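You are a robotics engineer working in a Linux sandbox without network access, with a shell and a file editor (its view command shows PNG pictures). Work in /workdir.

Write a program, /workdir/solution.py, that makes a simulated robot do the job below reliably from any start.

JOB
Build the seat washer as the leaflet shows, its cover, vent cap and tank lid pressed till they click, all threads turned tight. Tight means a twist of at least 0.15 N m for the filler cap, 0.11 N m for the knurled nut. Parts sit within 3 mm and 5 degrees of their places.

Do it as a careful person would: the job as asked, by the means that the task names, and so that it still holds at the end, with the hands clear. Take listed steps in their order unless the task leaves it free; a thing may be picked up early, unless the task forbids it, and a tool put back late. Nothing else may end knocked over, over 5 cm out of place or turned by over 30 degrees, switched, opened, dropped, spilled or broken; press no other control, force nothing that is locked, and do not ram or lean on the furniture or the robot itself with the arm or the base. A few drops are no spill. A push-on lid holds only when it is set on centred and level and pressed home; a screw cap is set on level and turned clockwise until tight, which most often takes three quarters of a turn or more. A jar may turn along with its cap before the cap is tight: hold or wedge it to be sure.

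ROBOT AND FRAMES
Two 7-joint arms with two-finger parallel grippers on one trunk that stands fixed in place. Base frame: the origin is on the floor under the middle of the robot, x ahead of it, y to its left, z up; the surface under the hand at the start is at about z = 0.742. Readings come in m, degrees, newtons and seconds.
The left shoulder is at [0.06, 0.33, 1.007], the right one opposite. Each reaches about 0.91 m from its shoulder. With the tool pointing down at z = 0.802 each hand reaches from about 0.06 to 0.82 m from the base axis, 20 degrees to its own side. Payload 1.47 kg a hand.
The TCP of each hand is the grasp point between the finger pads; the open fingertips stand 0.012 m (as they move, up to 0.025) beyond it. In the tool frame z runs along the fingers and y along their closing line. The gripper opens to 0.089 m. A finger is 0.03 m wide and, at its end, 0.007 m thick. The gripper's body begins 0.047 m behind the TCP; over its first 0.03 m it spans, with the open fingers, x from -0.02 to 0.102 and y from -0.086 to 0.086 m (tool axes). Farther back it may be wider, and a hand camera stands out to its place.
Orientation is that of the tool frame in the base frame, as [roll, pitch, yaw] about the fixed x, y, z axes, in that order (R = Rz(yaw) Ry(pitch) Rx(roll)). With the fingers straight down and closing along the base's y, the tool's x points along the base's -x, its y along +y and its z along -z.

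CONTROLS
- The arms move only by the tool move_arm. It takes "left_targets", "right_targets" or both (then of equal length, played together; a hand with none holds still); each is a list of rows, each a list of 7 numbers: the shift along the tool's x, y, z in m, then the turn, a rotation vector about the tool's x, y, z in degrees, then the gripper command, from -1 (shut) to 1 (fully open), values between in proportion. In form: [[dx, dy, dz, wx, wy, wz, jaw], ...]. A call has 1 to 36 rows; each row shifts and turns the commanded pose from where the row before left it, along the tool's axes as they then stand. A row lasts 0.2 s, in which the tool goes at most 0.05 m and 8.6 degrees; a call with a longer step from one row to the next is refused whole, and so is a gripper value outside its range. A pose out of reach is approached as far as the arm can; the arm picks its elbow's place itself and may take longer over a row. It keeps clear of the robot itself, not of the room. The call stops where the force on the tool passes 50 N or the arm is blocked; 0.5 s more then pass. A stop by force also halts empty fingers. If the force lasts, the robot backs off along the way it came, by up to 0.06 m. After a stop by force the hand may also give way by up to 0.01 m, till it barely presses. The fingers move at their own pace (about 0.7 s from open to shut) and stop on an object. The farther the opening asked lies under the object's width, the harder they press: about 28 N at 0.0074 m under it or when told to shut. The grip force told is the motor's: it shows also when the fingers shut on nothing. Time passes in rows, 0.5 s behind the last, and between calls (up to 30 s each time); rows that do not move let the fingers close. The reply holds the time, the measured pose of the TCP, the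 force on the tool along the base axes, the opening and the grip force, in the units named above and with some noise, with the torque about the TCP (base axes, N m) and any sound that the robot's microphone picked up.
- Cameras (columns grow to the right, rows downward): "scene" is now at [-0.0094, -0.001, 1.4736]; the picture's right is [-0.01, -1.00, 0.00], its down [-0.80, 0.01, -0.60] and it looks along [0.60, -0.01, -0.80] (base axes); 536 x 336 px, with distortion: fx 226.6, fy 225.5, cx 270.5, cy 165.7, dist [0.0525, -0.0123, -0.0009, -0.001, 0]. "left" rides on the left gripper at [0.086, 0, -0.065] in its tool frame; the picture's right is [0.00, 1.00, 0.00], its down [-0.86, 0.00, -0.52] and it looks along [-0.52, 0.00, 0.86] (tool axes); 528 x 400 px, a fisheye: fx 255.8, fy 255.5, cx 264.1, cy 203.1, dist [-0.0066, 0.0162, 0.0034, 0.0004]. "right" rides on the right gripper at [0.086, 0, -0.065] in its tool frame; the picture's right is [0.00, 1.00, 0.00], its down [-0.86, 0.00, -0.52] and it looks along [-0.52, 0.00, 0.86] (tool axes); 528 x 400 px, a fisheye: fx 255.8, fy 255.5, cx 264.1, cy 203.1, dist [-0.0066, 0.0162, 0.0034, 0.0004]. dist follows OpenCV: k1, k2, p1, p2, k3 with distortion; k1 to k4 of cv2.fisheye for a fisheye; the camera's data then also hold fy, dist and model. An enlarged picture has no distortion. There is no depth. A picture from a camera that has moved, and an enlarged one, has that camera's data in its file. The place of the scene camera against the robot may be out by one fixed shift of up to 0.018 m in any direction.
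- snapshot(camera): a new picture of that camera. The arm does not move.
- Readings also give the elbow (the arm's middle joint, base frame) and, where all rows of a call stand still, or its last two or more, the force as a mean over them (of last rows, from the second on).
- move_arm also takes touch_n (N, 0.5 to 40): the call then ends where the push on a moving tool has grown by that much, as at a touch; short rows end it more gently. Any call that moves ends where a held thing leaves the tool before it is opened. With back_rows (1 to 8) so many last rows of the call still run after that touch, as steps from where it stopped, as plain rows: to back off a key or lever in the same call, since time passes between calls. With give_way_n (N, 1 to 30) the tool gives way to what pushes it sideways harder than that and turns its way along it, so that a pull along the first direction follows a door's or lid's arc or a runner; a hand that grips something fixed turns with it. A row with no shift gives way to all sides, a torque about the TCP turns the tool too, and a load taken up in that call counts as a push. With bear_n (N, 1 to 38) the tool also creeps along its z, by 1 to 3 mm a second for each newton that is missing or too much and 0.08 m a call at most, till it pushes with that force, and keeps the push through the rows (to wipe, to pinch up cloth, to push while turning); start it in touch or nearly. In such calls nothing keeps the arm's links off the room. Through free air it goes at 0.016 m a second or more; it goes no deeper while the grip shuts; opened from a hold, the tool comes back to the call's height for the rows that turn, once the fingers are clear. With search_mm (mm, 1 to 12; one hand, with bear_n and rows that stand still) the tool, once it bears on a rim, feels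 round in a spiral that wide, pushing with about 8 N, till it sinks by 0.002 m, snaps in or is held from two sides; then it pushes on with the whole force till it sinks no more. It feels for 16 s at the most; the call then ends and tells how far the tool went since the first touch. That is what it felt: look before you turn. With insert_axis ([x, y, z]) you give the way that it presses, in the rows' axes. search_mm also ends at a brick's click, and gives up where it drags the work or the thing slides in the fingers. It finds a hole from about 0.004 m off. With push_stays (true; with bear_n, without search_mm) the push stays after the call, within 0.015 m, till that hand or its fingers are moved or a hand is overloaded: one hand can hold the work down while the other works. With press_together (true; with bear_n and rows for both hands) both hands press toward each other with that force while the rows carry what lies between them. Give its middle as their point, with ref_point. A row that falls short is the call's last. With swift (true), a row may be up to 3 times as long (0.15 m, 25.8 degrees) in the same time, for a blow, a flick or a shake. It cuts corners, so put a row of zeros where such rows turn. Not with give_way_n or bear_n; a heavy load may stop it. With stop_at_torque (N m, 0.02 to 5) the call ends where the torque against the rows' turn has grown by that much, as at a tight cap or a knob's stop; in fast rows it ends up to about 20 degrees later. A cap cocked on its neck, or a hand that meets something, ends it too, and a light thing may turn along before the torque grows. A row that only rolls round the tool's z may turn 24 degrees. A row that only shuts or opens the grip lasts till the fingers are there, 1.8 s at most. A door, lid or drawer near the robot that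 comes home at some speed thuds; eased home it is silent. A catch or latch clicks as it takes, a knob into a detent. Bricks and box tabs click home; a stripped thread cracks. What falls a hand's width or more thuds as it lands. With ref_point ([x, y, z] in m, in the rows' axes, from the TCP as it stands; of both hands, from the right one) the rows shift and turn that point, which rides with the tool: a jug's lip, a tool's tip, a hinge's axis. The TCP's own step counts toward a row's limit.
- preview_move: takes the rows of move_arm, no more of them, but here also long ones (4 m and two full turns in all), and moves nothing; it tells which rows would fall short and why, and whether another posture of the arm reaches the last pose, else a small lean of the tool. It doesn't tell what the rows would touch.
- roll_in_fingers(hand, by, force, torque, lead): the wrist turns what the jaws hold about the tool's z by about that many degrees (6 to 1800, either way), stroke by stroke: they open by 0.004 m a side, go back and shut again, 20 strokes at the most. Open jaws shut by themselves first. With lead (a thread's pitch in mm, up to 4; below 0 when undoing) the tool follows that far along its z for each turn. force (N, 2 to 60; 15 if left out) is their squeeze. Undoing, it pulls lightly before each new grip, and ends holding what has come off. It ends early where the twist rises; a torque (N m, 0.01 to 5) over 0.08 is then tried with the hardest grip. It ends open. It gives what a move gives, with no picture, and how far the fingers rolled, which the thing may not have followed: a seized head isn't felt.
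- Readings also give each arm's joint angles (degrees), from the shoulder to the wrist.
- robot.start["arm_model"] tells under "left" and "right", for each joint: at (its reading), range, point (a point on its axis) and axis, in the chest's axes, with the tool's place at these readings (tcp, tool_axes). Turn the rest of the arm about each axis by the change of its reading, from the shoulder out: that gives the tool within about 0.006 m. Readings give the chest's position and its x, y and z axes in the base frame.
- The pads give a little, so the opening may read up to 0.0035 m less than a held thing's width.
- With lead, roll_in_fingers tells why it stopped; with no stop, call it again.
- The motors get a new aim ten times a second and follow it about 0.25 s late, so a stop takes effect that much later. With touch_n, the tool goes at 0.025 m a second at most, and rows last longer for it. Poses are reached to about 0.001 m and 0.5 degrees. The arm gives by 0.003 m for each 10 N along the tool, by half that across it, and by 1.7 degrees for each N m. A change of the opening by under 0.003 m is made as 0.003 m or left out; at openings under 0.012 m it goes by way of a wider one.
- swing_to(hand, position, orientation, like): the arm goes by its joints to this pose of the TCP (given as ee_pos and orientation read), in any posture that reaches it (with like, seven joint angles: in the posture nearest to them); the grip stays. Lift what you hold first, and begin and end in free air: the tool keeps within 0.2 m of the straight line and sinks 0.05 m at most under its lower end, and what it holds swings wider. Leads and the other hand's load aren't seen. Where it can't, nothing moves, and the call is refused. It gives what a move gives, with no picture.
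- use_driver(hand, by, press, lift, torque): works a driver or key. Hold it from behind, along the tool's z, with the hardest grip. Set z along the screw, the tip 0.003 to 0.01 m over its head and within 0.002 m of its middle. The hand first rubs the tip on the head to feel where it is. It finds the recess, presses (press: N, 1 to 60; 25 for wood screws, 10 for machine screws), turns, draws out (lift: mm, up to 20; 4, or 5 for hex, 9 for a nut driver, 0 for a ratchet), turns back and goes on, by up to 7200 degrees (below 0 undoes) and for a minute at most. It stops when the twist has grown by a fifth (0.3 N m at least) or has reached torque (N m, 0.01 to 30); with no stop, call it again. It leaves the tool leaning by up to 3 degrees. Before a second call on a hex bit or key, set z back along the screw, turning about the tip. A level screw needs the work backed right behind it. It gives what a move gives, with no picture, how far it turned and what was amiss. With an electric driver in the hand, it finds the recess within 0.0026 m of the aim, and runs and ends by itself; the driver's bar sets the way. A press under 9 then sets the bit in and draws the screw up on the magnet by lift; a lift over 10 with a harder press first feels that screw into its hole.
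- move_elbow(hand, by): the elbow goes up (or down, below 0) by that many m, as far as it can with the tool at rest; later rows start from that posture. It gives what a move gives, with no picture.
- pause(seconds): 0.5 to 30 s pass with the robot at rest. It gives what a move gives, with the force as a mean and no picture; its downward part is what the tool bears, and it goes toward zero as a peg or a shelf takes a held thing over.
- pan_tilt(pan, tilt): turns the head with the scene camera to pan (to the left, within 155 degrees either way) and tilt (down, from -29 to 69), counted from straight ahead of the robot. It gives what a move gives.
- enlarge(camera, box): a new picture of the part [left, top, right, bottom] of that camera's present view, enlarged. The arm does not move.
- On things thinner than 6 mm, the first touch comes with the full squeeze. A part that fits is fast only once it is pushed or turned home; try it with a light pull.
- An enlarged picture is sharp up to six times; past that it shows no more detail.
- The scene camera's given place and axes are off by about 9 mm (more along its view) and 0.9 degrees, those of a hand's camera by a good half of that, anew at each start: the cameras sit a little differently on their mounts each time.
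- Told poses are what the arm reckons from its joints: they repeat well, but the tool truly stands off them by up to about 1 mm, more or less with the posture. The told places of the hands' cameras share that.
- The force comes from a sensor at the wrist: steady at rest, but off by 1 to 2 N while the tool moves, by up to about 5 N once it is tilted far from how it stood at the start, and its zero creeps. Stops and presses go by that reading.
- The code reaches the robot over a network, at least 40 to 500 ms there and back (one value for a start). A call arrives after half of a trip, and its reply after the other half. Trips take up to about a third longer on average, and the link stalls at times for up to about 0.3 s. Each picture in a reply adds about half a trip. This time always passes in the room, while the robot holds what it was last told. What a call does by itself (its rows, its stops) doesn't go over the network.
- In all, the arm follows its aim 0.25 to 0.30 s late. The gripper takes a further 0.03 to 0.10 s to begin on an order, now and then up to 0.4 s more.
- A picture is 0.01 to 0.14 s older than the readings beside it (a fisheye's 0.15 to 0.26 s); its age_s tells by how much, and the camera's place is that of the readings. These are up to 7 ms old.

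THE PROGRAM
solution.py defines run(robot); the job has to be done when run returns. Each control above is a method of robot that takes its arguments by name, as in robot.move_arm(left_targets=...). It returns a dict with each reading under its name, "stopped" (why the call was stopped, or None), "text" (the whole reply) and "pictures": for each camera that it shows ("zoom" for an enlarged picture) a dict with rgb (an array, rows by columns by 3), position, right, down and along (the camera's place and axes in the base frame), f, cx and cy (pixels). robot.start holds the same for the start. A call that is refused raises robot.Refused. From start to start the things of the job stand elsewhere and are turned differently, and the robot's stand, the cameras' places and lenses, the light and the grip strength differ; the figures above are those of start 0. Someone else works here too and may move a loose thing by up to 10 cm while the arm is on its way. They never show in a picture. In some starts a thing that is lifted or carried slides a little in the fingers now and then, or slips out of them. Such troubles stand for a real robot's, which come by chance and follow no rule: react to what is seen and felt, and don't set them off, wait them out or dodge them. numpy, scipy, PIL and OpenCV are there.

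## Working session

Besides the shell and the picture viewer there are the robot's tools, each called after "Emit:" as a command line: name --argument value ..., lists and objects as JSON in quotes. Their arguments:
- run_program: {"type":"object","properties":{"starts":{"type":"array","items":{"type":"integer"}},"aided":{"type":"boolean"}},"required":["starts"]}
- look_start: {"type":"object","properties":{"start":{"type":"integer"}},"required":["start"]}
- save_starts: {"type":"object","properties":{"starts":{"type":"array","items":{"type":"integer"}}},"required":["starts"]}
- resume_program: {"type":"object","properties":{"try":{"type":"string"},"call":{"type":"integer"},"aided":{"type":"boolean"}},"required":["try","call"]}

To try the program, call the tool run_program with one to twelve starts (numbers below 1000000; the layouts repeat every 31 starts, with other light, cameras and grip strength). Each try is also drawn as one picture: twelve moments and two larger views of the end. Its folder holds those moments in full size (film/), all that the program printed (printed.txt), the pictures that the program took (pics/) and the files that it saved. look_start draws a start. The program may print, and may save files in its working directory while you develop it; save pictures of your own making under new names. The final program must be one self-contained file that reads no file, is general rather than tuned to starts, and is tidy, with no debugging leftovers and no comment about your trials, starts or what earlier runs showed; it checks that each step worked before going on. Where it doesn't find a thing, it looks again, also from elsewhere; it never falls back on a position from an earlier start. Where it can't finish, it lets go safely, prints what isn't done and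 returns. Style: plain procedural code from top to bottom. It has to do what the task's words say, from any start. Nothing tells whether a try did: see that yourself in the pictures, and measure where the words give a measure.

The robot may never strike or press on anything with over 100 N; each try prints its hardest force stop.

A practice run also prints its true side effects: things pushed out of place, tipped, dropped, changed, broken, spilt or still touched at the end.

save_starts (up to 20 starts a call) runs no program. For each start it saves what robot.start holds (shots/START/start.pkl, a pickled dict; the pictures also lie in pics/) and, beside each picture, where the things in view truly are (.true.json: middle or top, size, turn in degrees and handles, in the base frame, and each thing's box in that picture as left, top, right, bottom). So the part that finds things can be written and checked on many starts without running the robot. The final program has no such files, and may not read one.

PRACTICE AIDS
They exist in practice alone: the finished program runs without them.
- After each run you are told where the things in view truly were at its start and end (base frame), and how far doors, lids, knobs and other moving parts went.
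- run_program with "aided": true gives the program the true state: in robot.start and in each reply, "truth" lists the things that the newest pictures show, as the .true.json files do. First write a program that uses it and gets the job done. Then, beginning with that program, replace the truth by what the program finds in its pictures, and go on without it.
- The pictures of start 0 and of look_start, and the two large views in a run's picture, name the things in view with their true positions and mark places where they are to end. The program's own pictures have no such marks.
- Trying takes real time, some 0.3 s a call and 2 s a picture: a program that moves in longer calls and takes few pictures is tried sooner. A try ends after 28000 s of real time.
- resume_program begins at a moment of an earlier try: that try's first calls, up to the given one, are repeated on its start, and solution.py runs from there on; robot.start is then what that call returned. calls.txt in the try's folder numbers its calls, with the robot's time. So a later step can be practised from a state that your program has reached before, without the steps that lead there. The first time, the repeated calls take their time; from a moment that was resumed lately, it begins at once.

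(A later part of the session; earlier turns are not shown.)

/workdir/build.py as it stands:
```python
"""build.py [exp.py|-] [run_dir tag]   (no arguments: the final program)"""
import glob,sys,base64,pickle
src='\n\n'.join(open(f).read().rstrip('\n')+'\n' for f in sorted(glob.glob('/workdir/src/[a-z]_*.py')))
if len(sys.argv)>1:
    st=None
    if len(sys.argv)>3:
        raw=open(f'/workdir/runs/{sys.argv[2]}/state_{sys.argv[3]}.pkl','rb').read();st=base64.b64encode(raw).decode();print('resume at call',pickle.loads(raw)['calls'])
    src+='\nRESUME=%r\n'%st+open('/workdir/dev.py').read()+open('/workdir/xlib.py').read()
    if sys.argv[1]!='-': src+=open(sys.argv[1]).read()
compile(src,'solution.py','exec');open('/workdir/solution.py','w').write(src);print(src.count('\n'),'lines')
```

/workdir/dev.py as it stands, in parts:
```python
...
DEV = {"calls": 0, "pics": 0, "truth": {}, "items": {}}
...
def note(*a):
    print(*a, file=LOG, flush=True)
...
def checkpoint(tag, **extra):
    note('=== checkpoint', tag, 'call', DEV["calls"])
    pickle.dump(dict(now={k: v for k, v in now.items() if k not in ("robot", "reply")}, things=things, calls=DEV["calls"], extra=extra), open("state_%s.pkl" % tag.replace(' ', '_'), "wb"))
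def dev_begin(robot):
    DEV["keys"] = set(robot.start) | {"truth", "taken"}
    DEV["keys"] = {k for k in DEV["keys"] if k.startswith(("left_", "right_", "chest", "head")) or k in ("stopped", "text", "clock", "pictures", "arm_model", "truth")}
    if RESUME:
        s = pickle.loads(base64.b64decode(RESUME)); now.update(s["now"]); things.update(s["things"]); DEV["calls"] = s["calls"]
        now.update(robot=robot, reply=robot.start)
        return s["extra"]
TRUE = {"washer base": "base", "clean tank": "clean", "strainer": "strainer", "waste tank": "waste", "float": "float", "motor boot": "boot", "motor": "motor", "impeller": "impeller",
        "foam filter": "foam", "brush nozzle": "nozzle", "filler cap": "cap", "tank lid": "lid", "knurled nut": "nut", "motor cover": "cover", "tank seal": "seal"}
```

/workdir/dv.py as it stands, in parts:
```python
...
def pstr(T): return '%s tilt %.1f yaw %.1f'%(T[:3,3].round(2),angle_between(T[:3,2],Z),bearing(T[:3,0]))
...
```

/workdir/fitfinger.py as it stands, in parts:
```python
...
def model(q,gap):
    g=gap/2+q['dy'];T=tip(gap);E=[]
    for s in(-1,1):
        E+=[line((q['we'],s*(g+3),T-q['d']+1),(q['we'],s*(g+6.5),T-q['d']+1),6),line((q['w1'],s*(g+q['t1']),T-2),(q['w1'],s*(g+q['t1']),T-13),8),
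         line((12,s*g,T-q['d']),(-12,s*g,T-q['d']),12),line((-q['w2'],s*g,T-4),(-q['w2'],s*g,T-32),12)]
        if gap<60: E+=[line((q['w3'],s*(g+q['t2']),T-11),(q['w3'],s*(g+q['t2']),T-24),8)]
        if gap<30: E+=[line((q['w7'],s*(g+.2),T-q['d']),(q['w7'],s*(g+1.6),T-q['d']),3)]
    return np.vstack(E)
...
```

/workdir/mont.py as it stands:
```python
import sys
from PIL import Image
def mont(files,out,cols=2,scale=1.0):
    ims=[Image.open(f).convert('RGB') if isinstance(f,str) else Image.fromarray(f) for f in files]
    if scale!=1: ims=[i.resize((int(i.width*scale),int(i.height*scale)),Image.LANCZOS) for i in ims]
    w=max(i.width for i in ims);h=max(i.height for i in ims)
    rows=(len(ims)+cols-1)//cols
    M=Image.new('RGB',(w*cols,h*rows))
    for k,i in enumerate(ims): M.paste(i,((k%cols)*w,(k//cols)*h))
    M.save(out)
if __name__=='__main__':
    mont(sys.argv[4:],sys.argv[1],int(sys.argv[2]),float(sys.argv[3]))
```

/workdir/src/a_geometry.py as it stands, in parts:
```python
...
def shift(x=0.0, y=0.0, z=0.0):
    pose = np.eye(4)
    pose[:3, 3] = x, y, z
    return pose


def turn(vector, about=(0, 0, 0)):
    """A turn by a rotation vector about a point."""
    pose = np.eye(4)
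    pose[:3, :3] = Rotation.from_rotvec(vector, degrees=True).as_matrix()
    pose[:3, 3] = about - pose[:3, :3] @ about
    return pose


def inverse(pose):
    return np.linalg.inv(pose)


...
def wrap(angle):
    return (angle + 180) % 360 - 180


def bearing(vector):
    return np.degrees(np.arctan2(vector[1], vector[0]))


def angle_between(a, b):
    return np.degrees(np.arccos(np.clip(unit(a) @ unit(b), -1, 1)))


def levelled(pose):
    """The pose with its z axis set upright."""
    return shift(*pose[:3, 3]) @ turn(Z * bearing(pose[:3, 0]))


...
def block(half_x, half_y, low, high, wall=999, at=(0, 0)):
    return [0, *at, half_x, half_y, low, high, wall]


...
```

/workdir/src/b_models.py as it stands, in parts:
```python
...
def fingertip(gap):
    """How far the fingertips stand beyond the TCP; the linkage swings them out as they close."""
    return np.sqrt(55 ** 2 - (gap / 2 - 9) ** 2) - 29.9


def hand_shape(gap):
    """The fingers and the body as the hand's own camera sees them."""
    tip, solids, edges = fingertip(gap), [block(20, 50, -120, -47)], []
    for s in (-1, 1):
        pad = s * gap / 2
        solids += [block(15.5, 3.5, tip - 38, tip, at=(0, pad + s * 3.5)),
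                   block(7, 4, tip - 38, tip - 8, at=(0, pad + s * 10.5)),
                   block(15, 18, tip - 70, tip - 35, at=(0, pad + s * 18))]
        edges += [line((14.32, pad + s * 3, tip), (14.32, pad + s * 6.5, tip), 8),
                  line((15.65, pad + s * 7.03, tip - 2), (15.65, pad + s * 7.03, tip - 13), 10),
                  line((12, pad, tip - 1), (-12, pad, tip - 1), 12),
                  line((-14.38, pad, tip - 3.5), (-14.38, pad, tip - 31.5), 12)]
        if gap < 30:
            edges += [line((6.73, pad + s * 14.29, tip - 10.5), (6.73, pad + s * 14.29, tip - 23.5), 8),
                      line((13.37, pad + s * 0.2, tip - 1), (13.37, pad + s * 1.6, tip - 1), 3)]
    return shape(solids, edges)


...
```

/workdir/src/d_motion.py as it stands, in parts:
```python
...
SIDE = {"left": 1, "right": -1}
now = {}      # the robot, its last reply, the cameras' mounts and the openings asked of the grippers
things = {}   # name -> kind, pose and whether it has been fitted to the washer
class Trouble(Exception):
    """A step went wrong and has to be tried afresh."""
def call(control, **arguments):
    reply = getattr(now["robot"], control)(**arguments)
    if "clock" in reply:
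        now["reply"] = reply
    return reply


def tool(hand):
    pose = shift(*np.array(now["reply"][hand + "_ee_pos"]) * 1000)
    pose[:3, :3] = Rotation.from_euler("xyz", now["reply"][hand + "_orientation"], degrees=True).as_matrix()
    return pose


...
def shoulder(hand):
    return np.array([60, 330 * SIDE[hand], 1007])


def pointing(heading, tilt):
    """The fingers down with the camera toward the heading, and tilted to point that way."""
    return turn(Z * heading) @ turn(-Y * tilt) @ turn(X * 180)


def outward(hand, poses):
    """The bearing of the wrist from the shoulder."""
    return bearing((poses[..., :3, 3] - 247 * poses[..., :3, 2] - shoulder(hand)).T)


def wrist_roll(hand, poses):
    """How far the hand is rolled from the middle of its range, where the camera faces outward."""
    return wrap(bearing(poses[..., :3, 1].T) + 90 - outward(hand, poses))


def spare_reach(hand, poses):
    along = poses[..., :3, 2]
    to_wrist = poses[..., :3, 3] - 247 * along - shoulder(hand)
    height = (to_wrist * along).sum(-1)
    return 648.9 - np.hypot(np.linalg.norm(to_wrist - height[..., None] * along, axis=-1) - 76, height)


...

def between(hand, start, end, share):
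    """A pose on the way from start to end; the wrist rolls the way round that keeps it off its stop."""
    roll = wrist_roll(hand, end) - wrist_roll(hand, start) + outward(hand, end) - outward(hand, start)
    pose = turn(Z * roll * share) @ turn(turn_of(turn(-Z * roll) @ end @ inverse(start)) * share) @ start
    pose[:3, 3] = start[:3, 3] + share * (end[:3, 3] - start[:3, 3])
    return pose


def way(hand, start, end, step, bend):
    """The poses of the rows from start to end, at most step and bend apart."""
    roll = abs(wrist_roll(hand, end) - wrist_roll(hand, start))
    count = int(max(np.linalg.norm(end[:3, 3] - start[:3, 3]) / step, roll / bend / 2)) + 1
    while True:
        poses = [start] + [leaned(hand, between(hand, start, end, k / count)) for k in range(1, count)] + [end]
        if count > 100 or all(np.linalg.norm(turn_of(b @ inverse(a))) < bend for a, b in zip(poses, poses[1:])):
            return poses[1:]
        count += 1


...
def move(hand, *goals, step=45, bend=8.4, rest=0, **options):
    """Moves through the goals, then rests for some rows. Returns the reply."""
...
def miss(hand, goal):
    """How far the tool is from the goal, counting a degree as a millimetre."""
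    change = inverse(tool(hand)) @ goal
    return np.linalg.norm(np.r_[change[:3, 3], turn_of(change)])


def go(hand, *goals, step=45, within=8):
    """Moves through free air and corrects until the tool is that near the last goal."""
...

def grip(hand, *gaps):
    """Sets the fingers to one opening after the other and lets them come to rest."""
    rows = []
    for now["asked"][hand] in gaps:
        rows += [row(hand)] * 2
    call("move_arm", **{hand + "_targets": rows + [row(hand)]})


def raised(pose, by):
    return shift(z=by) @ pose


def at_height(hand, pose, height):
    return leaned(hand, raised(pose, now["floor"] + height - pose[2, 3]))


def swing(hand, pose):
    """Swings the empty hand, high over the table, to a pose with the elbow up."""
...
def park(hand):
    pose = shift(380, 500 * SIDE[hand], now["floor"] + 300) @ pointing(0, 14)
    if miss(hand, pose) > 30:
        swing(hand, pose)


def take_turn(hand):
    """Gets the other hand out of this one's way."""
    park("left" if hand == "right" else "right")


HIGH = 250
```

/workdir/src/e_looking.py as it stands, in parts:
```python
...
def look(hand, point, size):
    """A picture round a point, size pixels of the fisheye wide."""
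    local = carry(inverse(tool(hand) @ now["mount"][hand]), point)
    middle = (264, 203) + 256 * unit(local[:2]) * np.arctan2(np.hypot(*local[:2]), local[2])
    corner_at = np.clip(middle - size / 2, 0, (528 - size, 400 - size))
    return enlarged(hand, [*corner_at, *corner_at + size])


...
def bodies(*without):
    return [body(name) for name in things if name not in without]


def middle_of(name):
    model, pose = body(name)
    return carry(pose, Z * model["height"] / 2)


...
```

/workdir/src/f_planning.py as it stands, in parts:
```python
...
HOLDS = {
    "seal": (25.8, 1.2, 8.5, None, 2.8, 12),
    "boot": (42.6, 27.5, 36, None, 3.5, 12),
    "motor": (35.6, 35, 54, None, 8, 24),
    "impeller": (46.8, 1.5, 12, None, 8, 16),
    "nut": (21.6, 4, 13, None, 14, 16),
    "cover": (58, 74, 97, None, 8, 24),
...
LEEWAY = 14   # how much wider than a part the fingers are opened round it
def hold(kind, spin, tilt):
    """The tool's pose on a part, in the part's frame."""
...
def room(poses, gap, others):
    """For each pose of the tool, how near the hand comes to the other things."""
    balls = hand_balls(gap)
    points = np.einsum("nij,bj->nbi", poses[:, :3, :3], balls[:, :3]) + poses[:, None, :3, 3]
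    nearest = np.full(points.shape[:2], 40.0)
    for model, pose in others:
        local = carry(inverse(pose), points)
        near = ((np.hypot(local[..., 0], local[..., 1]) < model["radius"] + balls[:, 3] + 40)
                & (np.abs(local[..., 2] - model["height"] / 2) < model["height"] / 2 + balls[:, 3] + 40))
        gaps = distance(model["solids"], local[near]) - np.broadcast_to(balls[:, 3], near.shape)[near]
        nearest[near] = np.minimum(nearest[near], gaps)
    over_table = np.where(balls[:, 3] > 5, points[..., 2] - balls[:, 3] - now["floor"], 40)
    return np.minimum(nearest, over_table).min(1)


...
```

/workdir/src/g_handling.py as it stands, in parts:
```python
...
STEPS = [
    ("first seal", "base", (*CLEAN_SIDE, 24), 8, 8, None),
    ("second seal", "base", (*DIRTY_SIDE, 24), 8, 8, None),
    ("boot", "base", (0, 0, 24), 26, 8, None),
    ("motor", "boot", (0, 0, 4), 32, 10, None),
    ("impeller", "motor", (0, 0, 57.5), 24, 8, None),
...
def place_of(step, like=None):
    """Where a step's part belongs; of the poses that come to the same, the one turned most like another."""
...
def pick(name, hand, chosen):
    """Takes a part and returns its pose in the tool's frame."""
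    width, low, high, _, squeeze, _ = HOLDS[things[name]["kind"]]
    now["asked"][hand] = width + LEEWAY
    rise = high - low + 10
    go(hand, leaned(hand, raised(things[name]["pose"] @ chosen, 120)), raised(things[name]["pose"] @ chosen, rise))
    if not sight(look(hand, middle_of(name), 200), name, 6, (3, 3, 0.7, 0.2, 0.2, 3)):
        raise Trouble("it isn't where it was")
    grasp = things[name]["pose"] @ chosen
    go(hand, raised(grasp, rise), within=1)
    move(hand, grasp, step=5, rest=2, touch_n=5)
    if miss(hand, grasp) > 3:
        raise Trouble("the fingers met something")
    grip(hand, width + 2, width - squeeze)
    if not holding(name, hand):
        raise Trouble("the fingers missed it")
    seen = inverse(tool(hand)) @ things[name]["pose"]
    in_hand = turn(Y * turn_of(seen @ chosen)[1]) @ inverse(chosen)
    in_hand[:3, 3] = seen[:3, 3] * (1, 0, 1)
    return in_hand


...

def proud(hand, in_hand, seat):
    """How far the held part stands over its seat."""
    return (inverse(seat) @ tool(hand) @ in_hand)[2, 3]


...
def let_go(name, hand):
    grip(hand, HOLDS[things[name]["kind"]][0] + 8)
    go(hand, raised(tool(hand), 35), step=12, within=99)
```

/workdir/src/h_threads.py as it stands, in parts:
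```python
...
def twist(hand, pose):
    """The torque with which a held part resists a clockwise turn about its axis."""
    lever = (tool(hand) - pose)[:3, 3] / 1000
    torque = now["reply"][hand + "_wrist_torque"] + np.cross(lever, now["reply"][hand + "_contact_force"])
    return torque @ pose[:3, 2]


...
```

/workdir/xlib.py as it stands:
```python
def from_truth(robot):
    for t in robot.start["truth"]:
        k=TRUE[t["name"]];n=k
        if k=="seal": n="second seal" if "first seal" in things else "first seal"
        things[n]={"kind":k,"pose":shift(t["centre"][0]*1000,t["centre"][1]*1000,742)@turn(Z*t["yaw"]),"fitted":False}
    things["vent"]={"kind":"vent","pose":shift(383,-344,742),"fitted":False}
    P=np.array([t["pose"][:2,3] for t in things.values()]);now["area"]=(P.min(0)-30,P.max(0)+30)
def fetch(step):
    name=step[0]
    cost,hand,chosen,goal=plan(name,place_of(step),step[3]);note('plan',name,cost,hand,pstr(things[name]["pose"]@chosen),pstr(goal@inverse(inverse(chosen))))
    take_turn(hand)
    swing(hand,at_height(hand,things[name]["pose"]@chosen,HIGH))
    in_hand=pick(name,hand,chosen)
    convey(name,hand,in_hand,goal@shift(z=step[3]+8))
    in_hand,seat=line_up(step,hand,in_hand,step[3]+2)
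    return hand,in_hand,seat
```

```bash
cd /workdir; ls runs/020_start0/*.pkl; cat > x2.py <<'E'
def tr():
    r=now['reply'];r2=call('snapshot',camera='right');d={t['name']:t for t in DEV['truth']}
    if 'motor' in d and 'knurled nut' in d:
        note('    TRUE rel',wrap(d['knurled nut']['yaw']-d['motor']['yaw']),'motor',d['motor']['yaw'],'tilt',d['motor']['tilt'],d['knurled nut']['centre'],'tool',r['right_ee_pos'][2],r['right_wrist_torque'],r['right_contact_force'],r['left_wrist_torque'],r['left_contact_force'],r['right_finger_gap'],r['left_finger_gap'])
def run(robot):
    e=dev_begin(robot);hand,in_hand,seat=e['hand'],e['in_hand'],e['seat'];name='nut'
    things['nut']['pose']=seat
    let_go(name,hand);park(hand)
    imp=levelled(things['impeller']['pose']);imp=shift(*imp[:3,3])
    now['asked']['left']=62
    def hp(heading,tilt): return imp@shift(z=6)@pointing(heading,tilt)@shift(x=12.5,z=7-fingertip(46.8))
    H=list(range(0,360,10))
    for tilt in (-50,-55):
        P=np.array([hp(h,tilt) for h in H]);note('room',tilt,list(zip(H,room(P,62,bodies('impeller','nut')).round().tolist())))
    for h in (200,180,160,140,120,100,140):
        P=raised(hp(h,-55),170);note('TRUE heading',h,wrist_roll('left',P))
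        swing('left',P);note('TRUE',now['reply']['left_joint angles'],now['reply']['left_elbow'],miss('left',P))
    checkpoint('helper_up',hand=hand,in_hand=in_hand,seat=seat)
    P=hp(140,-55)
    go('left',raised(P,40));look('left',middle_of('impeller'),240)
    go('left',P,step=10,within=1);grip('left',49,38);look('left',middle_of('impeller'),240)
    checkpoint('helper_on',hand=hand,in_hand=in_hand,seat=seat)
    S=shift(*seat[:3,3])
    now['asked'][hand]=29
    T=S@hold('nut',-40+30,0)@shift(z=-1)
    swing(hand,at_height(hand,T,HIGH));go(hand,raised(T,20));go(hand,T,step=5,within=1);tr()
    checkpoint('duo',hand=hand,in_hand=in_hand,seat=seat)
    for k in range(3):
        grip(hand,8);tr()
        r=move(hand,S@hold('nut',-40-30,0)@shift(z=-1),bend=4,stop_at_torque=0.18);note('TRUE twist',twist(hand,seat),r['text'][-400:]);tr()
        grip(hand,29);tr()
        if r['stopped']: break
        go(hand,T,within=1)
    call('snapshot',camera='scene')
E
python3 build.py x2.py 020_start0 nut_down
```

```text
runs/020_start0/state_nut_down.pkl
resume at call 169
1005 lines
```

Emit:
resume_program --try "020_start0" --call 169 --aided true

```text
start 0: the program ran to its end; ended at 371 s after 34 calls; force stops 0; side effects: sw fan is still touched; picture: runs/022_start0/film.png
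truly, at the start (base frame, m): washer base middle [0.586, -0.073, 0.766], turned -87.0 degrees; tank seal middle [0.382, -0.011, 0.746], turned -57.0 degrees; tank seal middle [0.521, 0.136, 0.746], turned -7.0 degrees; clean tank middle [0.648, 0.149, 0.799], turned 78.0 degrees; strainer middle [0.7, 0.02, 0.753], turned -45.0 degrees; waste tank middle [0.664, -0.361, 0.79], turned 71.0 degrees; float middle [0.462, -0.286, 0.751], turned -85.0 degrees; motor boot middle [0.453, 0.106, 0.76], turned 82.0 degrees; motor middle [0.463, -0.093, 0.782], turned 117.0 degrees; impeller middle [0.462, 0.031, 0.748], turned 106.0 degrees; foam filter middle [0.396, -0.238, 0.751], turned -7.0 degrees; brush nozzle middle [0.39, -0.122, 0.786], turned 82.0 degrees; filler cap middle [0.594, 0.249, 0.754], turned -25.0 degrees; tank lid middle [0.54, -0.373, 0.756], turned -117.0 degrees; knurled nut middle [0.415, 0.21, 0.748], turned 31.0 degrees; motor cover middle [0.458, -0.165, 0.794], turned -95.0 degrees
truly, at the end (base frame, m): washer base middle [0.586, -0.073, 0.766], turned -87.0 degrees; tank seal middle [0.58, 0.021, 0.77], turned -60.0 degrees; tank seal middle [0.591, -0.167, 0.77], turned -19.0 degrees; clean tank middle [0.648, 0.149, 0.799], turned 78.0 degrees; strainer middle [0.7, 0.02, 0.753], turned -45.0 degrees; waste tank middle [0.664, -0.361, 0.79], turned 71.0 degrees; float middle [0.462, -0.286, 0.751], turned -85.0 degrees; motor boot middle [0.586, -0.073, 0.784], turned 15.0 degrees; motor middle [0.586, -0.073, 0.811], turned -17.0 degrees; impeller middle [0.587, -0.072, 0.834], turned 16.0 degrees; foam filter middle [0.396, -0.238, 0.751], turned -7.0 degrees; brush nozzle middle [0.39, -0.122, 0.786], turned 82.0 degrees;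 filler cap middle [0.594, 0.249, 0.754], turned -25.0 degrees; tank lid middle [0.54, -0.373, 0.756], turned -117.0 degrees; knurled nut middle [0.586, -0.073, 0.846], turned -120.0 degrees; motor cover middle [0.458, -0.165, 0.794], turned -95.0 degrees
```

```bash
cd /workdir; cut -c1-420 runs/022_start0/log.txt
```

```text
#170 309s move_ R 3  [586.3, -74.1, 867.7] F [0.3, 0.2, 0.1] Tz 0.0 g 29.7 0.0   
#171 311s move_ R 5  [586.2, -74.2, 902.6] F [0.6, 0.2, 0.5] Tz 0.0 g 29.7 0.0   
#172 313s move_ R 4  [586.4, -74.6, 992.5] F [0.6, -0.1, 0.5] Tz 0.0 g 29.7 0.1   
#173 317s swing R 0  [379.6, -500.1, 1042.2] F [0.5, 0.2, 0.4] Tz 0.0 g 29.7 0.1 J[-64, -37, 25, 137, 26, 68, -51]  
room -50 [(0, 13.0), (10, 13.0), (20, 13.0), (30, 14.0), (40, 14.0), (50, 14.0), (60, 12.0), (70, 3.0), (80, 3.0), (90, 3.0), (100, 3.0), (110, 3.0), (120, 4.0), (130, 13.0), (140, 13.0), (150, 13.0), (160, 13.0), (170, 13.0), (180, 13.0), (190, 13.0), (200, 1.0), (210, -15.0), (220, -16.0), (230, -0.0), (240, 10.0), (250, 3.0), (260, 3.0), (270, 3.0), (280, 3.0), (290, 3.0), (300, 5.0), (310, 13.0), (320, 13.0), (33
room -55 [(0, 13.0), (10, 13.0), (20, 13.0), (30, 13.0), (40, 14.0), (50, 14.0), (60, 4.0), (70, -8.0), (80, -8.0), (90, -8.0), (100, -8.0), (110, -8.0), (120, -7.0), (130, 6.0), (140, 13.0), (150, 13.0), (160, 13.0), (170, 13.0), (180, 13.0), (190, 13.0), (200, 2.0), (210, -13.0), (220, -13.0), (230, 1.0), (240, 1.0), (250, -8.0), (260, -7.0), (270, -8.0), (280, -8.0), (290, -7.0), (300, -5.0), (310, 10.0), (320, 13
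TRUE heading 200 -103.63032668977422
#174 321s swing L 0  [568.6, -80.1, 1003.3] F [-1.0, -0.7, 0.6] Tz 0.04 g 88.8 0.1 J[87, 30, -44, 95, -42, 49, -84]  
TRUE [87.4, 30.5, -44.1, 95.4, -41.9, 49.0, -83.9] [0.1048, 0.15, 1.2399] 0.3322853443620315
TRUE heading 180 -127.14702785459951
#175 322s swing L 0  [567.8, -73.0, 1003.3] F [-0.5, -0.3, 0.8] Tz 0.05 g 88.8 0.0 J[88, 20, -47, 110, -59, 27, -86]  
TRUE [87.6, 19.8, -47.4, 110.0, -58.7, 27.0, -86.0] [0.104, 0.199, 1.2711] 0.35814972583409815
TRUE heading 160 -154.2843882675745
#176 324s swing L 0  [568.5, -65.5, 1003.7] F [-0.2, -0.5, 0.7] Tz 0.07 g 88.8 0.0 J[82, 16, -50, 115, -73, 3, -90]  
TRUE [81.8, 16.0, -50.4, 115.4, -73.1, 2.9, -89.6] [0.1161, 0.224, 1.2789] 0.7822267041213316
TRUE heading 140 176.012016537544
#177 330s swing L 0  [572.0, -61.2, 1003.0] F [0.0, 0.3, 0.7] Tz -0.02 g 88.8 0.1 J[13, 14, 32, 122, 41, -12, 136]  
TRUE [13.4, 13.7, 32.2, 122.4, 41.3, -12.4, 136.2] [0.163, 0.277, 1.281] 1.4531729412204228
TRUE heading 120 146.75392008165102
#178 333s swing L 0  [578.0, -55.2, 1003.1] F [0.6, 1.0, 0.7] Tz -0.11 g 88.8 0.0 J[-6, 16, 46, 114, 72, 11, 87]  
TRUE [-6.4, 15.5, 46.4, 114.5, 71.7, 10.9, 87.1] [0.1771, 0.3049, 1.28] 0.324916937957302
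TRUE heading 100 120.56431455376907
#179 334s swing L 0  [584.7, -52.4, 1003.0] F [1.2, 1.4, 0.8] Tz -0.17 g 88.8 0.0 J[-13, 22, 46, 107, 55, 33, 85]  
TRUE [-13.0, 21.9, 45.8, 107.1, 54.9, 33.1, 84.9] [0.208, 0.3258, 1.2651] 0.6229502834781815
TRUE heading 140 176.012016537544
#180 336s swing L 0  [572.0, -59.8, 1003.3] F [0.5, 0.6, 0.4] Tz -0.07 g 88.8 0.0 J[13, 14, 32, 122, 43, -12, 134]  
TRUE [13.3, 13.6, 32.5, 122.2, 43.1, -12.4, 134.5] [0.1631, 0.2771, 1.281] 0.45580001398268816
=== checkpoint helper_up call 180
#181 338s move_ L 5  [572.6, -59.9, 873.1] F [0.3, 0.6, 0.7] Tz -0.07 g 61.9 0.1   
#182 picture left
#183 340s move_ L 6  [573.1, -60.0, 833.3] F [0.1, 0.4, 0.8] Tz -0.03 g 61.9 0.1   
#184 342s move_ L 5  [572.8, -60.2, 833.1] F [0.1, 0.2, 0.8] Tz -0.03 g 46.8 27.1   
#185 picture left
=== checkpoint helper_on call 185
#186 346s swing R 0  [586.3, -73.6, 991.8] F [0.5, 0.1, 0.4] Tz 0.0 g 29.7 0.0 J[26, 22, 0, 84, 0, 74, 36]  
#187 347s move_ R 5  [585.6, -74.3, 889.4] F [0.3, 0.0, 0.5] Tz 0.0 g 29.7 0.1   
#188 349s move_ R 6  [586.1, -74.4, 869.4] F [0.7, 0.0, 0.4] Tz 0.0 g 29.7 0.1   
    TRUE rel -32.0 motor -16.0 tilt 0 [0.586, -0.073, 0.846] tool 0.8694 [0.0, 0.1, 0.0] [0.7, 0.0, 0.4] [0.05, 0.04, -0.04] [0.1, 0.5, 0.5] 0.0297 0.0468
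=== checkpoint duo call 189
#190 351s move_ R 3  [586.2, -74.0, 869.7] F [0.7, 1.5, 0.5] Tz 0.01 g 21.6 27.8   
    TRUE rel -32.0 motor -16.0 tilt 0 [0.586, -0.073, 0.846] tool 0.8697 [0.02, 0.06, 0.01] [0.7, 1.5, 0.5] [0.08, 0.05, -0.06] [-0.2, -0.6, 0.7] 0.0216 0.0468
#192 356s move_ R 16 {'stop_at_torque': 0.18} [586.8, -74.1, 869.6] F [1.6, 1.3, 0.6] Tz -0.04 g 20.7 28.0 J[34, 28, -10, 97, 5, 56, 93]  
TRUE twist -0.038896377086885835 1.6, 1.3, 0.6]
right_wrist_torque: [-0.05, 0.1, -0.04]
right_finger_gap: 0.0207
right_grasp_force: 28.0
right_joint angles: [34.1, 27.6, -9.7, 96.7, 5.3, 55.8, 92.6]
right_elbow: [0.215, -0.235, 1.2432]
right joints allow a turn about the tool's z of: [90.0, -300.0]
chest position: [0.0002, 0.0001, 1.0071]
chest axes: [[1.0, 0.0, 0.0], [0.0, 1.0, 0.0], [0.0, 0.0, 1.0]]
head pan, tilt: [-0.6, 53.0]
    TRUE rel -81.0 motor -16.0 tilt 0 [0.586, -0.073, 0.846] tool 0.8696 [-0.05, 0.1, -0.04] [1.6, 1.3, 0.6] [0.02, -0.01, -0.03] [-1.2, -1.6, 0.7] 0.0207 0.0468
#194 358s move_ R 3  [586.6, -74.6, 869.3] F [0.7, 0.1, 0.1] Tz 0.01 g 28.8 0.0   
    TRUE rel -81.0 motor -16.0 tilt 0 [0.586, -0.073, 0.846] tool 0.8693 [0.0, 0.1, 0.01] [0.7, 0.1, 0.1] [0.04, 0.03, -0.02] [-0.2, 0.1, 0.9] 0.0288 0.0468
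#196 361s move_ R 10  [586.0, -73.7, 869.5] F [0.7, 0.1, 0.6] Tz 0.0 g 28.8 0.0 J[26, 28, 0, 96, 0, 56, 36]  
#197 363s move_ R 3  [586.0, -73.4, 869.6] F [0.8, 0.9, 0.8] Tz 0.0 g 22.1 27.8   
    TRUE rel -81.0 motor -16.0 tilt 0 [0.586, -0.073, 0.846] tool 0.8696 [0.02, 0.08, 0.0] [0.8, 0.9, 0.8] [0.06, 0.04, -0.04] [0.0, -0.4, 0.7] 0.0221 0.0468
#199 368s move_ R 15 {'stop_at_torque': 0.18} [586.2, -73.4, 869.5] F [0.8, 1.2, 0.4] Tz -0.11 g 20.4 27.2 J[31, 28, -6, 96, 4, 56, 76] stopped in row 12 (right hand): the torque grew by the amount asked {'stopped in row 12 (right hand)': 'the torque grew by the amount asked; the commanded pose is now the measured one'}
TRUE twist -0.11037483149746377 oint angles: [31.4, 27.6, -6.4, 96.3, 3.5, 56.2, 76.2]
right_elbow: [0.218, -0.24, 1.242]
right joints allow a turn about the tool's z of: [130.0, -280.0]
chest position: [0.0002, 0.0001, 1.0071]
chest axes: [[1.0, 0.0, 0.0], [0.0, 1.0, 0.0], [0.0, 0.0, 1.0]]
head pan, tilt: [-0.6, 53.0]
stopped in row 12 (right hand): the torque grew by the amount asked; the commanded pose is now the measured one
    TRUE rel -104.0 motor -16.0 tilt 0 [0.586, -0.073, 0.846] tool 0.8695 [0.03, 0.07, -0.11] [0.8, 1.2, 0.4] [0.06, 0.07, 0.06] [-0.5, -1.1, 0.7] 0.0204 0.0468
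#201 370s move_ R 3  [586.0, -73.7, 869.2] F [-0.2, -1.1, -0.1] Tz 0.02 g 29.1 0.0   
    TRUE rel -103.0 motor -17.0 tilt 0 [0.586, -0.073, 0.846] tool 0.8692 [-0.03, 0.13, 0.02] [-0.2, -1.1, -0.1] [0.03, 0.08, -0.03] [1.0, 1.0, 0.8] 0.0291 0.0468
```

View /workdir/runs/022_start0/film.png

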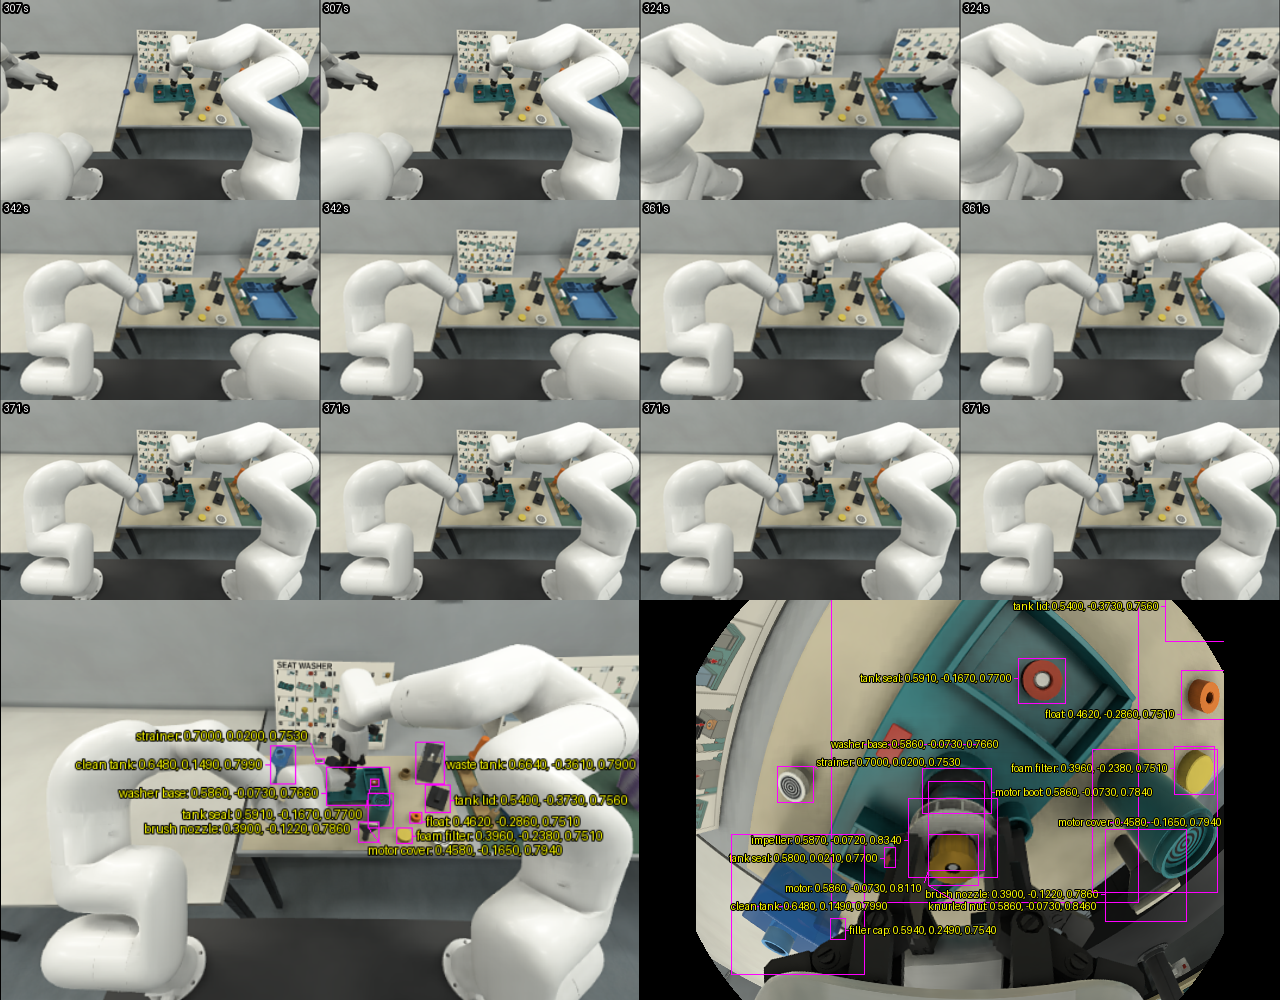

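```bash
cd /workdir
python3 - <<'E'
import json,glob,numpy as np
for s in range(16):
    t=json.load(open(f'shots/{s}/pics/000_scene.true.json'))
    t=t if isinstance(t,list) else t.get('things',t)
    d={}
    for c in ('scene','left','right'):
        for x in json.load(open(f'shots/{s}/pics/000_{c}.true.json')):
            d[(x['name'],tuple(x['centre']))]=x
    b=[x for k,x in d.items() if k[0]=='washer base'][0];c=[x for k,x in d.items() if k[0]=='motor cover']
    P=np.array(b['centre'][:2])*1000
    print(s,len(d),P,b['yaw'],'reach L %.0f R %.0f'%(np.hypot(P[0]-60,P[1]-330),np.hypot(P[0]-60,P[1]+330)),[(x['centre'],x['yaw'],x.get('tilt')) for x in c], [(k[0],x['tilt']) for k,x in d.items() if x.get('tilt',0)>2 and k[0]!='motor cover'])
print(b)
E
```

```text
Traceback (most recent call last):
  File "<stdin>", line 8, in <module>
TypeError: string indices must be integers, not 'str'
```

```bash
cd /workdir; head -c 700 shots/1/pics/000_scene.true.json; cat >> dv.py <<'E'
import json
TRUE = {"washer base": "base", "clean tank": "clean", "strainer": "strainer", "waste tank": "waste", "float": "float", "motor boot": "boot", "motor": "motor", "impeller": "impeller",
        "foam filter": "foam", "brush nozzle": "nozzle", "filler cap": "cap", "tank lid": "lid", "knurled nut": "nut", "motor cover": "cover", "tank seal": "seal"}
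def truth(s):
    d={}
    for c in ('scene','left','right'):
        t=json.load(open(f'/workdir/shots/{s}/pics/000_{c}.true.json'))
        for x in [v for v in t.values() if isinstance(v,list)][0] if isinstance(t,dict) else t: d[(x['name'],tuple(x['centre']))]=x
    return list(d.values())
E
python3 - <<'E'
from dv import *
for s in range(16):
    d=truth(s)
    b=[x for x in d if x['name']=='washer base'][0];c=[x for x in d if x['name']=='motor cover']
    P=np.array(b['centre'][:2])*1000
    print(s,len(d),P,b['yaw'],'reach L %.0f R %.0f'%(np.hypot(P[0]-60,P[1]-330),np.hypot(P[0]-60,P[1]+330)),[(x['centre'],x['yaw'],x.get('tilt')) for x in c], [(x['name'],x['tilt']) for x in d if x.get('tilt',0)>2 and x['name']!='motor cover'])
print(b)
E
```

```text
{"time_s": 0.0, "things": [{"name": "washer base", "centre": [0.703, -0.045, 0.766], "size": [0.27, 0.14, 0.048], "yaw": -93.0, "tilt": 0, "foot_top_z": [0.742, 0.79], "box": [183, 150, 246, 188]}, {"name": "tank seal", "centre": [0.696, -0.26, 0.746], "size": [0.026, 0.026, 0.008], "yaw": -46.0, "tilt": 0, "foot_top_z": [0.742, 0.751]}, {"name": "tank seal", "centre": [0.673, 0.212, 0.746], "size": [0.026, 0.026, 0.008], "yaw": -150.0, "tilt": 0, "foot_top_z": [0.742, 0.751]}, {"name": "clean tank", "centre": [0.774, 0.243, 0.799], "size": [0.059, 0.093, 0.114], "yaw": -34.0, "tilt": 0, "foot_top_z": [0.742, 0.856], "box": [134, 154, 162, 180]}, {"name": "strainer", "centre": [0.492, 0.095,0 16 [586. -73.] -87.0 reach L 663 R 585 [([0.458, -0.165, 0.794], -95.0, 0)] [('filler cap', 8)]
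1 16 [703. -45.] -93.0 reach L 744 R 703 [([0.506, -0.13, 0.771], -52.0, 90)] []
2 16 [645. -90.] -90.0 reach L 720 R 632 [([0.776, -0.292, 0.771], 54.0, 90)] []
3 16 [ 722. -151.] -95.0 reach L 818 R 686 [([0.49, -0.098, 0.771], 166.0, 90)] []
4 16 [645. -40.] -90.0 reach L 692 R 653 [([0.477, -0.172, 0.771], -165.0, 90)] []
5 16 [ 688. -182.] -4.0 reach L 810 R 645 [([0.536, -0.412, 0.771], -7.0, 90)] []
6 16 [678.  74.] -92.0 reach L 669 R 738 [([0.484, 0.007, 0.771], 179.0, 90)] []
7 16 [713. -87.] -92.0 reach L 775 R 697 [([0.551, 0.029, 0.771], 25.0, 90)] []
8 16 [ 612. -136.] -88.0 reach L 722 R 585 [([0.365, 0.022, 0.771], 88.0, 90)] []
9 16 [683.  57.] -89.0 reach L 680 R 733 [([0.524, -0.009, 0.771], -15.0, 90)] []
10 16 [579. -74.] -89.0 reach L 658 R 579 [([0.426, -0.095, 0.794], -94.0, 0)] []
11 16 [648.  30.] -89.0 reach L 660 R 689 [([0.424, 0.14, 0.771], -108.0, 90)] [('tank lid', 4)]
12 16 [667. -67.] 107.0 reach L 725 R 662 [([0.508, -0.036, 0.771], -85.0, 90)] []
13 16 [695. -90.] -90.0 reach L 761 R 679 [([0.573, -0.199, 0.771], 98.0, 90)] []
14 16 [633.  58.] -90.0 reach L 634 R 692 [([0.423, 0.067, 0.771], 101.0, 90)] []
15 16 [620.  82.] -91.0 reach L 612 R 695 [([0.47, 0.007, 0.771], 150.0, 90)] []
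{'name': 'washer base', 'centre': [0.62, 0.082, 0.766], 'size': [0.27, 0.14, 0.048], 'yaw': -91.0, 'tilt': 0, 'foot_top_z': [0.742, 0.79], 'box': [258, 207, 399, 272]}
```

```bash
cd /workdir; python3 - <<'E'
import re
def sub(f,a,b):
    s=open(f).read();assert a in s,(f,a);open(f,'w').write(s.replace(a,b))
sub('src/d_motion.py','''    roll = wrist_roll(hand, end) - wrist_roll(hand, start) + outward(hand, end) - outward(hand, start)
    pose = turn(Z * roll * share)''','''    roll = roll_between(hand, start, end)
    pose = turn(Z * roll * share)''')
sub('src/d_motion.py','''def between(hand, start, end, share):
    """A pose on the way from start to end; the wrist rolls the way round that keeps it off its stop."""
''','''def roll_between(hand, start, end):
    """The turn about the upright from one pose to another, the way round that keeps the wrist off its stop."""
    roll = wrist_roll(hand, end) - wrist_roll(hand, start) + outward(hand, end) - outward(hand, start)
    return roll if abs(wrap(roll)) > 40 else wrap(roll)


def between(hand, start, end, share):
''')
sub('src/d_motion.py','''    roll = abs(wrist_roll(hand, end) - wrist_roll(hand, start))
    count = int(max(np.linalg.norm(end[:3, 3] - start[:3, 3]) / step, roll / bend / 2)) + 1
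''','''    count = int(max(np.linalg.norm(end[:3, 3] - start[:3, 3]) / step, abs(roll_between(hand, start, end)) / bend)) + 1
''')
sub('src/f_planning.py','''        near = ((np.hypot(local[..., 0], local[..., 1]) < model["radius"] + balls[:, 3] + 40)
                & (np.abs(local[..., 2] - model["height"] / 2) < model["height"] / 2 + balls[:, 3] + 40))
''','''        near = ((np.hypot(local[..., 0], local[..., 1]) < model["radius"] + balls[:, 3] + 40)
                & (local[..., 2] < model["height"] + balls[:, 3] + 40))
''')
sub('src/b_models.py','''                   block(15, 18, tip - 70, tip - 35, at=(0, pad + s * 18))]''','''                   block(15, 18, tip - 70, tip - 35, at=(0, pad + s * 18))]''')
sub('src/b_models.py','''[block(20, 50, -120, -47)], []''','''[block(20, 50, -120, -47), block(37, 50, -300, -77)], []''')
E
cat > src/h_threads.py <<'E'
# ---------------------------------------------------------------- threads
# For each thread: its pitch, and the twist to turn it to, which lies well over the one asked for.

THREADS = {"nut": (1.0, 0.15), "cap": (3.0, 0.21)}


def strokes_for(name, hand, others, most):
    """The longest clockwise run of holds, 10 degrees apart, in which the hand can turn a part where it sits."""
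    pose, best = things[name]["pose"], []
    facing = outward(hand, pose @ hold(name, 0, 0)) - bearing(pose[:3, 0])
    for tilt in np.arange(0, HOLDS[name][5] + 1, 4):
        holds = np.array([hold(name, facing + roll, tilt) for roll in range(140, -141, -10)])
        good = (spare_reach(hand, raised(pose @ holds, 8)) > 5) & (room(pose @ holds, HOLDS[name][0] + 8, others) > 1)
        for first in sorted(range(len(good)), key=lambda k: abs(k + most / 2 - len(good) / 2)):
            count = np.argmin(np.r_[good[first:first + most], False])
            if count > len(best) + 1:
                best = holds[first:first + count]
    return best


def arc(hand, name, end):
    """Poses that lead the hand round a part's axis to the end pose."""
    middle, start = things[name]["pose"], tool(hand)
    roll = roll_between(hand, start, end)
    unrolled = turn(-middle[:3, 2] * roll, middle[:3, 3]) @ end
    shares = np.linspace(0, 1, int(abs(roll) / 19.5) + 2)[1:]
    return [turn(middle[:3, 2] * roll * k, middle[:3, 3]) @ between(hand, start, unrolled, k) for k in shares]


def come_round(name, hand, holds):
    """Brings the open fingers down round a part that sits on its thread."""
    if len(holds) < 4:
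        raise Trouble("there is no room to turn it")
    pose = things[name]["pose"] @ holds[0]
    now["asked"][hand] = HOLDS[name][0] + 8
    if np.linalg.norm((tool(hand) - pose)[:3, 3]) > 20:
        swing(hand, at_height(hand, pose, HIGH))
        go(hand, raised(pose, 25), within=1)
        lower(hand, pose)


def stroke(name, hand, holds, seat, **options):
    """Rolls back round a part, grips it, turns it through the holds and lets go. Returns whether it was stopped."""
    width, _, _, _, squeeze, _ = HOLDS[name]
    start = things[name]["pose"]
    move(hand, *arc(hand, name, start @ holds[0]), bend=21, rest=2, swift=True)
    go(hand, start @ holds[0], within=1.2)
    grip(hand, width - squeeze)
    if not holding(name, hand):
        raise Trouble("the fingers missed it")
    end = start @ shift(z=-np.clip(height_over(seat, start), 0, THREADS[name][0] * (len(holds) - 1) / 36))
    stopped = move(hand, *arc(hand, name, end @ holds[-1]), **options)["stopped"]
    things[name]["pose"] = end
    grip(hand, width + 8)
    return stopped


def steady_motor(hand):
    """Pinches the impeller from the side with the other hand, so that the motor can't turn along with the nut.

    Returns the holds in which this hand can turn the nut beside it.
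    """
    helper, impeller = other(hand), things["impeller"]["pose"]
    width, _, _, _, squeeze, _ = HOLDS["impeller"]
    toward = bearing(shoulder(helper) - impeller[:3, 3]) - bearing(impeller[:3, 0])
    best = (-np.inf, None, [])
    for aside in range(-60, 61, 10):
        for tilt in (50, 55, 60):
            pose = impeller @ shift(z=6) @ pointing(toward + aside, -tilt) @ shift(12.5, 0, 7 - fingertip(width))
            free = room(np.array([raised(pose, by) for by in (0, 30, 60)]), width + LEEWAY, bodies("impeller", "nut")).min()
            if free > 2:
                holds = strokes_for("nut", hand, bodies("nut") + [(hand_shape(width), pose)], 7)
                merit = 3 * len(holds) - 40 / free - abs(aside) / 20 - abs(tilt - 55) / 5
                if merit > best[0]:
                    best = (merit, pose, holds)
    _, pose, holds = best
    if len(holds) < 4:
        raise Trouble("there is no room to hold the motor")
    take_turn(helper)
    now["asked"][helper] = width + LEEWAY
    swing(helper, raised(pose, 170))
    go(helper, raised(pose, 35), within=1)
    lower(helper, pose)
    grip(helper, width + 2, width - squeeze)
    if not holding("impeller", helper):
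        raise Trouble("the fingers missed the impeller")
    return holds


def screw(step):
    """Turns a part that rests on the start of its thread down until it is tight."""
    name, seat = step[0], place_of(step)
    pitch, torque = THREADS[name]
    hand = max(SIDE, key=lambda hand: spare_reach(hand, seat @ hold(name, 0, 0)))
    take_turn(hand)
    holds = strokes_for(name, hand, bodies(name), 29 if name == "nut" else 14)
    come_round(name, hand, holds)
    if name == "nut":
        turns = height_over(seat, things[name]["pose"]) / pitch * 1.15 + 0.3
        for _ in range(int(np.ceil(turns * 36 / (len(holds) - 1)))):
            stroke(name, hand, holds, seat, bend=21, rest=1, swift=True)
        let_go(name, hand)
        holds = steady_motor(hand)
        come_round(name, hand, holds)
    for _ in range(30):
        if stroke(name, hand, holds, seat, bend=4, stop_at_torque=torque):
            break
    else:
        raise Trouble("it doesn't get tight")
    let_go(name, hand)
    if name == "nut":
        park(hand)
        let_go("impeller", other(hand))
    return hand
E
python3 - <<'E'
def sub(f,a,b):
    s=open(f).read();assert a in s,(f,a);open(f,'w').write(s.replace(a,b))
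sub('/workdir/src/d_motion.py','''def take_turn(hand):
    """Gets the other hand out of this one's way."""
    park("left" if hand == "right" else "right")''','''def other(hand):
    return "left" if hand == "right" else "right"


def take_turn(hand):
    """Gets the other hand out of this one's way."""
    park(other(hand))''')
sub('/workdir/src/d_motion.py','''def grip(hand, *gaps):''','''def lower(hand, goal):
    """Lowers the open fingers round something, feeling for what might be in their way."""
    move(hand, goal, step=5, rest=2, touch_n=5)
    if miss(hand, goal) > 3:
        raise Trouble("the fingers met something")


def grip(hand, *gaps):''')
sub('/workdir/src/g_handling.py','''    move(hand, grasp, step=5, rest=2, touch_n=5)
    if miss(hand, grasp) > 3:
        raise Trouble("the fingers met something")
''','''    lower(hand, grasp)
''')
sub('/workdir/src/g_handling.py','''def proud(hand, in_hand, seat):
    """How far the held part stands over its seat."""
    return (inverse(seat) @ tool(hand) @ in_hand)[2, 3]
''','''def height_over(seat, pose):
    return (inverse(seat) @ pose)[2, 3]


def proud(hand, in_hand, seat):
    """How far the held part stands over its seat."""
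    return height_over(seat, tool(hand) @ in_hand)
''')
sub('/workdir/src/f_planning.py','"nut": (21.6, 4, 13,','"nut": (21.6, 5, 13,')
E
cat >> dv.py <<'E'
def scene(s):
    things.clear()
    for t in truth(s):
        k=TRUE[t["name"]];n=k
        if k=="seal": n="second seal" if "first seal" in things else "first seal"
        T=shift(t["centre"][0]*1000,t["centre"][1]*1000,742)@turn(Z*t["yaw"])
        if t.get('tilt',0)>45: T=raised(T,29)@turn(Y*90)@shift(z=-52)
        things[n]={"kind":k,"pose":T,"fitted":False}
    P=np.array([t["pose"][:2,3] for t in things.values()]);now["area"]=(P.min(0)-30,P.max(0)+30);now['floor']=742
E
cat > t3.py <<'E'
from dv import *
import time
class Stop(Exception): pass
def take_turn(h): pass
def swing(h,p): print('   helper',h,pstr(p),'heading',bearing(-p[:3,2]).round());
def go(*a,**k): pass
lower=grip=go
def holding(*a): return True
now['asked']={}
for s in range(16):
    scene(s)
    for st in STEPS[:6]: things[st[0]].update(pose=place_of(st),fitted=True)
    seat=things['nut']['pose'];name='nut'
    hand = max(SIDE, key=lambda hand: spare_reach(hand, seat @ hold(name, 0, 0)))
    t=time.time();h=strokes_for(name,hand,bodies(name),29);print(s,hand,len(h),angle_between(h[0][:3,2],-Z).round())
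    h=steady_motor(hand);print('   ',len(h),angle_between(h[0][:3,2],-Z).round(),wrist_roll(hand,seat@h[[0,-1]]),round(time.time()-t,1))
E
python3 t3.py
```

```text
0 right 29 0.0Traceback (most recent call last):
  File "/workdir/t3.py", line 16, in <module>
    h=steady_motor(hand);print('   ',len(h),angle_between(h[0][:3,2],-Z).round(),wrist_roll(hand,seat@h[[0,-1]]),round(time.time()-t,1))
  File "/workdir/src/h_threads.py", line 79, in steady_motor
    take_turn(helper)
    ~~~~~~~~~^^^^^^^^
  File "/workdir/src/d_motion.py", line 172, in take_turn
    park(other(hand))
    ~~~~^^^^^^^^^^^^^
  File "/workdir/src/d_motion.py", line 162, in park
    if miss(hand, pose) > 30:
       ~~~~^^^^^^^^^^^^
  File "/workdir/src/d_motion.py", line 108, in miss
    change = inverse(tool(hand)) @ goal
                     ~~~~^^^^^^
  File "/workdir/src/d_motion.py", line 20, in tool
    pose = shift(*np.array(now["reply"][hand + "_ee_pos"]) * 1000)
                           ~~~^^^^^^^^^
KeyError: 'reply'
```

```bash
cd /workdir; sed -i '1s/.*/exec(open("dv.py").read())/' t3.py; python3 t3.py
```

```text
0 right 29 0.0
   helper left [ 569.79  -60.58 1002.54] tilt 125.0 yaw 142.5 heading 143.0
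    7 0.0 [ 30. -30.] 0.9
1 right 29 0.0
   helper left [ 685.36  -34.71 1002.54] tilt 125.0 yaw 149.7 heading 150.0
    7 0.0 [ 30. -30.] 1.1
2 right 29 0.0
   helper left [ 628.41  -78.09 1002.54] tilt 125.0 yaw 144.3 heading 144.0
    7 0.0 [ 30. -30.] 0.8
3 right 29 0.0
   helper left [ 705.48 -138.99 1002.54] tilt 125.0 yaw 144.0 heading 144.0
    7 0.0 [ 30. -30.] 1.4
4 right 29 0.0
   helper left [ 627.74  -29.08 1002.54] tilt 125.0 yaw 147.7 heading 148.0
    7 0.0 [ 30. -30.] 1.4
5 right 29 0.0
   helper left [ 674.65 -166.54 1002.54] tilt 125.0 yaw 130.8 heading 131.0
    7 0.0 [ 30. -30.] 1.0
6 left 29 0.0
   helper right [ 660.9    62.82 1002.54] tilt 125.0 yaw -146.8 heading -147.0
    7 0.0 [ 30. -30.] 1.3
7 right 29 0.0
   helper left [ 695.79  -76.01 1002.54] tilt 125.0 yaw 147.4 heading 147.0
    7 0.0 [ 30. -30.] 1.2
8 right 29 0.0
   helper left [ 596.39 -122.82 1002.54] tilt 125.0 yaw 139.8 heading 140.0
    7 0.0 [ 30. -30.] 1.0
9 left 29 0.0
   helper right [ 670.38   40.94 1002.54] tilt 125.0 yaw -128.2 heading -128.0
    7 0.0 [ 30. -30.] 0.8
10 right 29 0.0
   helper left [ 562.88  -61.45 1002.54] tilt 125.0 yaw 142.1 heading 142.0
    7 0.0 [ 30. -30.] 0.6
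11 left 29 0.0
   helper right [ 630.58   19.34 1002.54] tilt 125.0 yaw -148.5 heading -149.0
    7 0.0 [ 30. -30.] 1.1Traceback (most recent call last):
  File "/workdir/t3.py", line 11, in <module>
    scene(s)
    ~~~~~^^^
  File "<string>", line 63, in scene
KeyError: 'vent cap'
```

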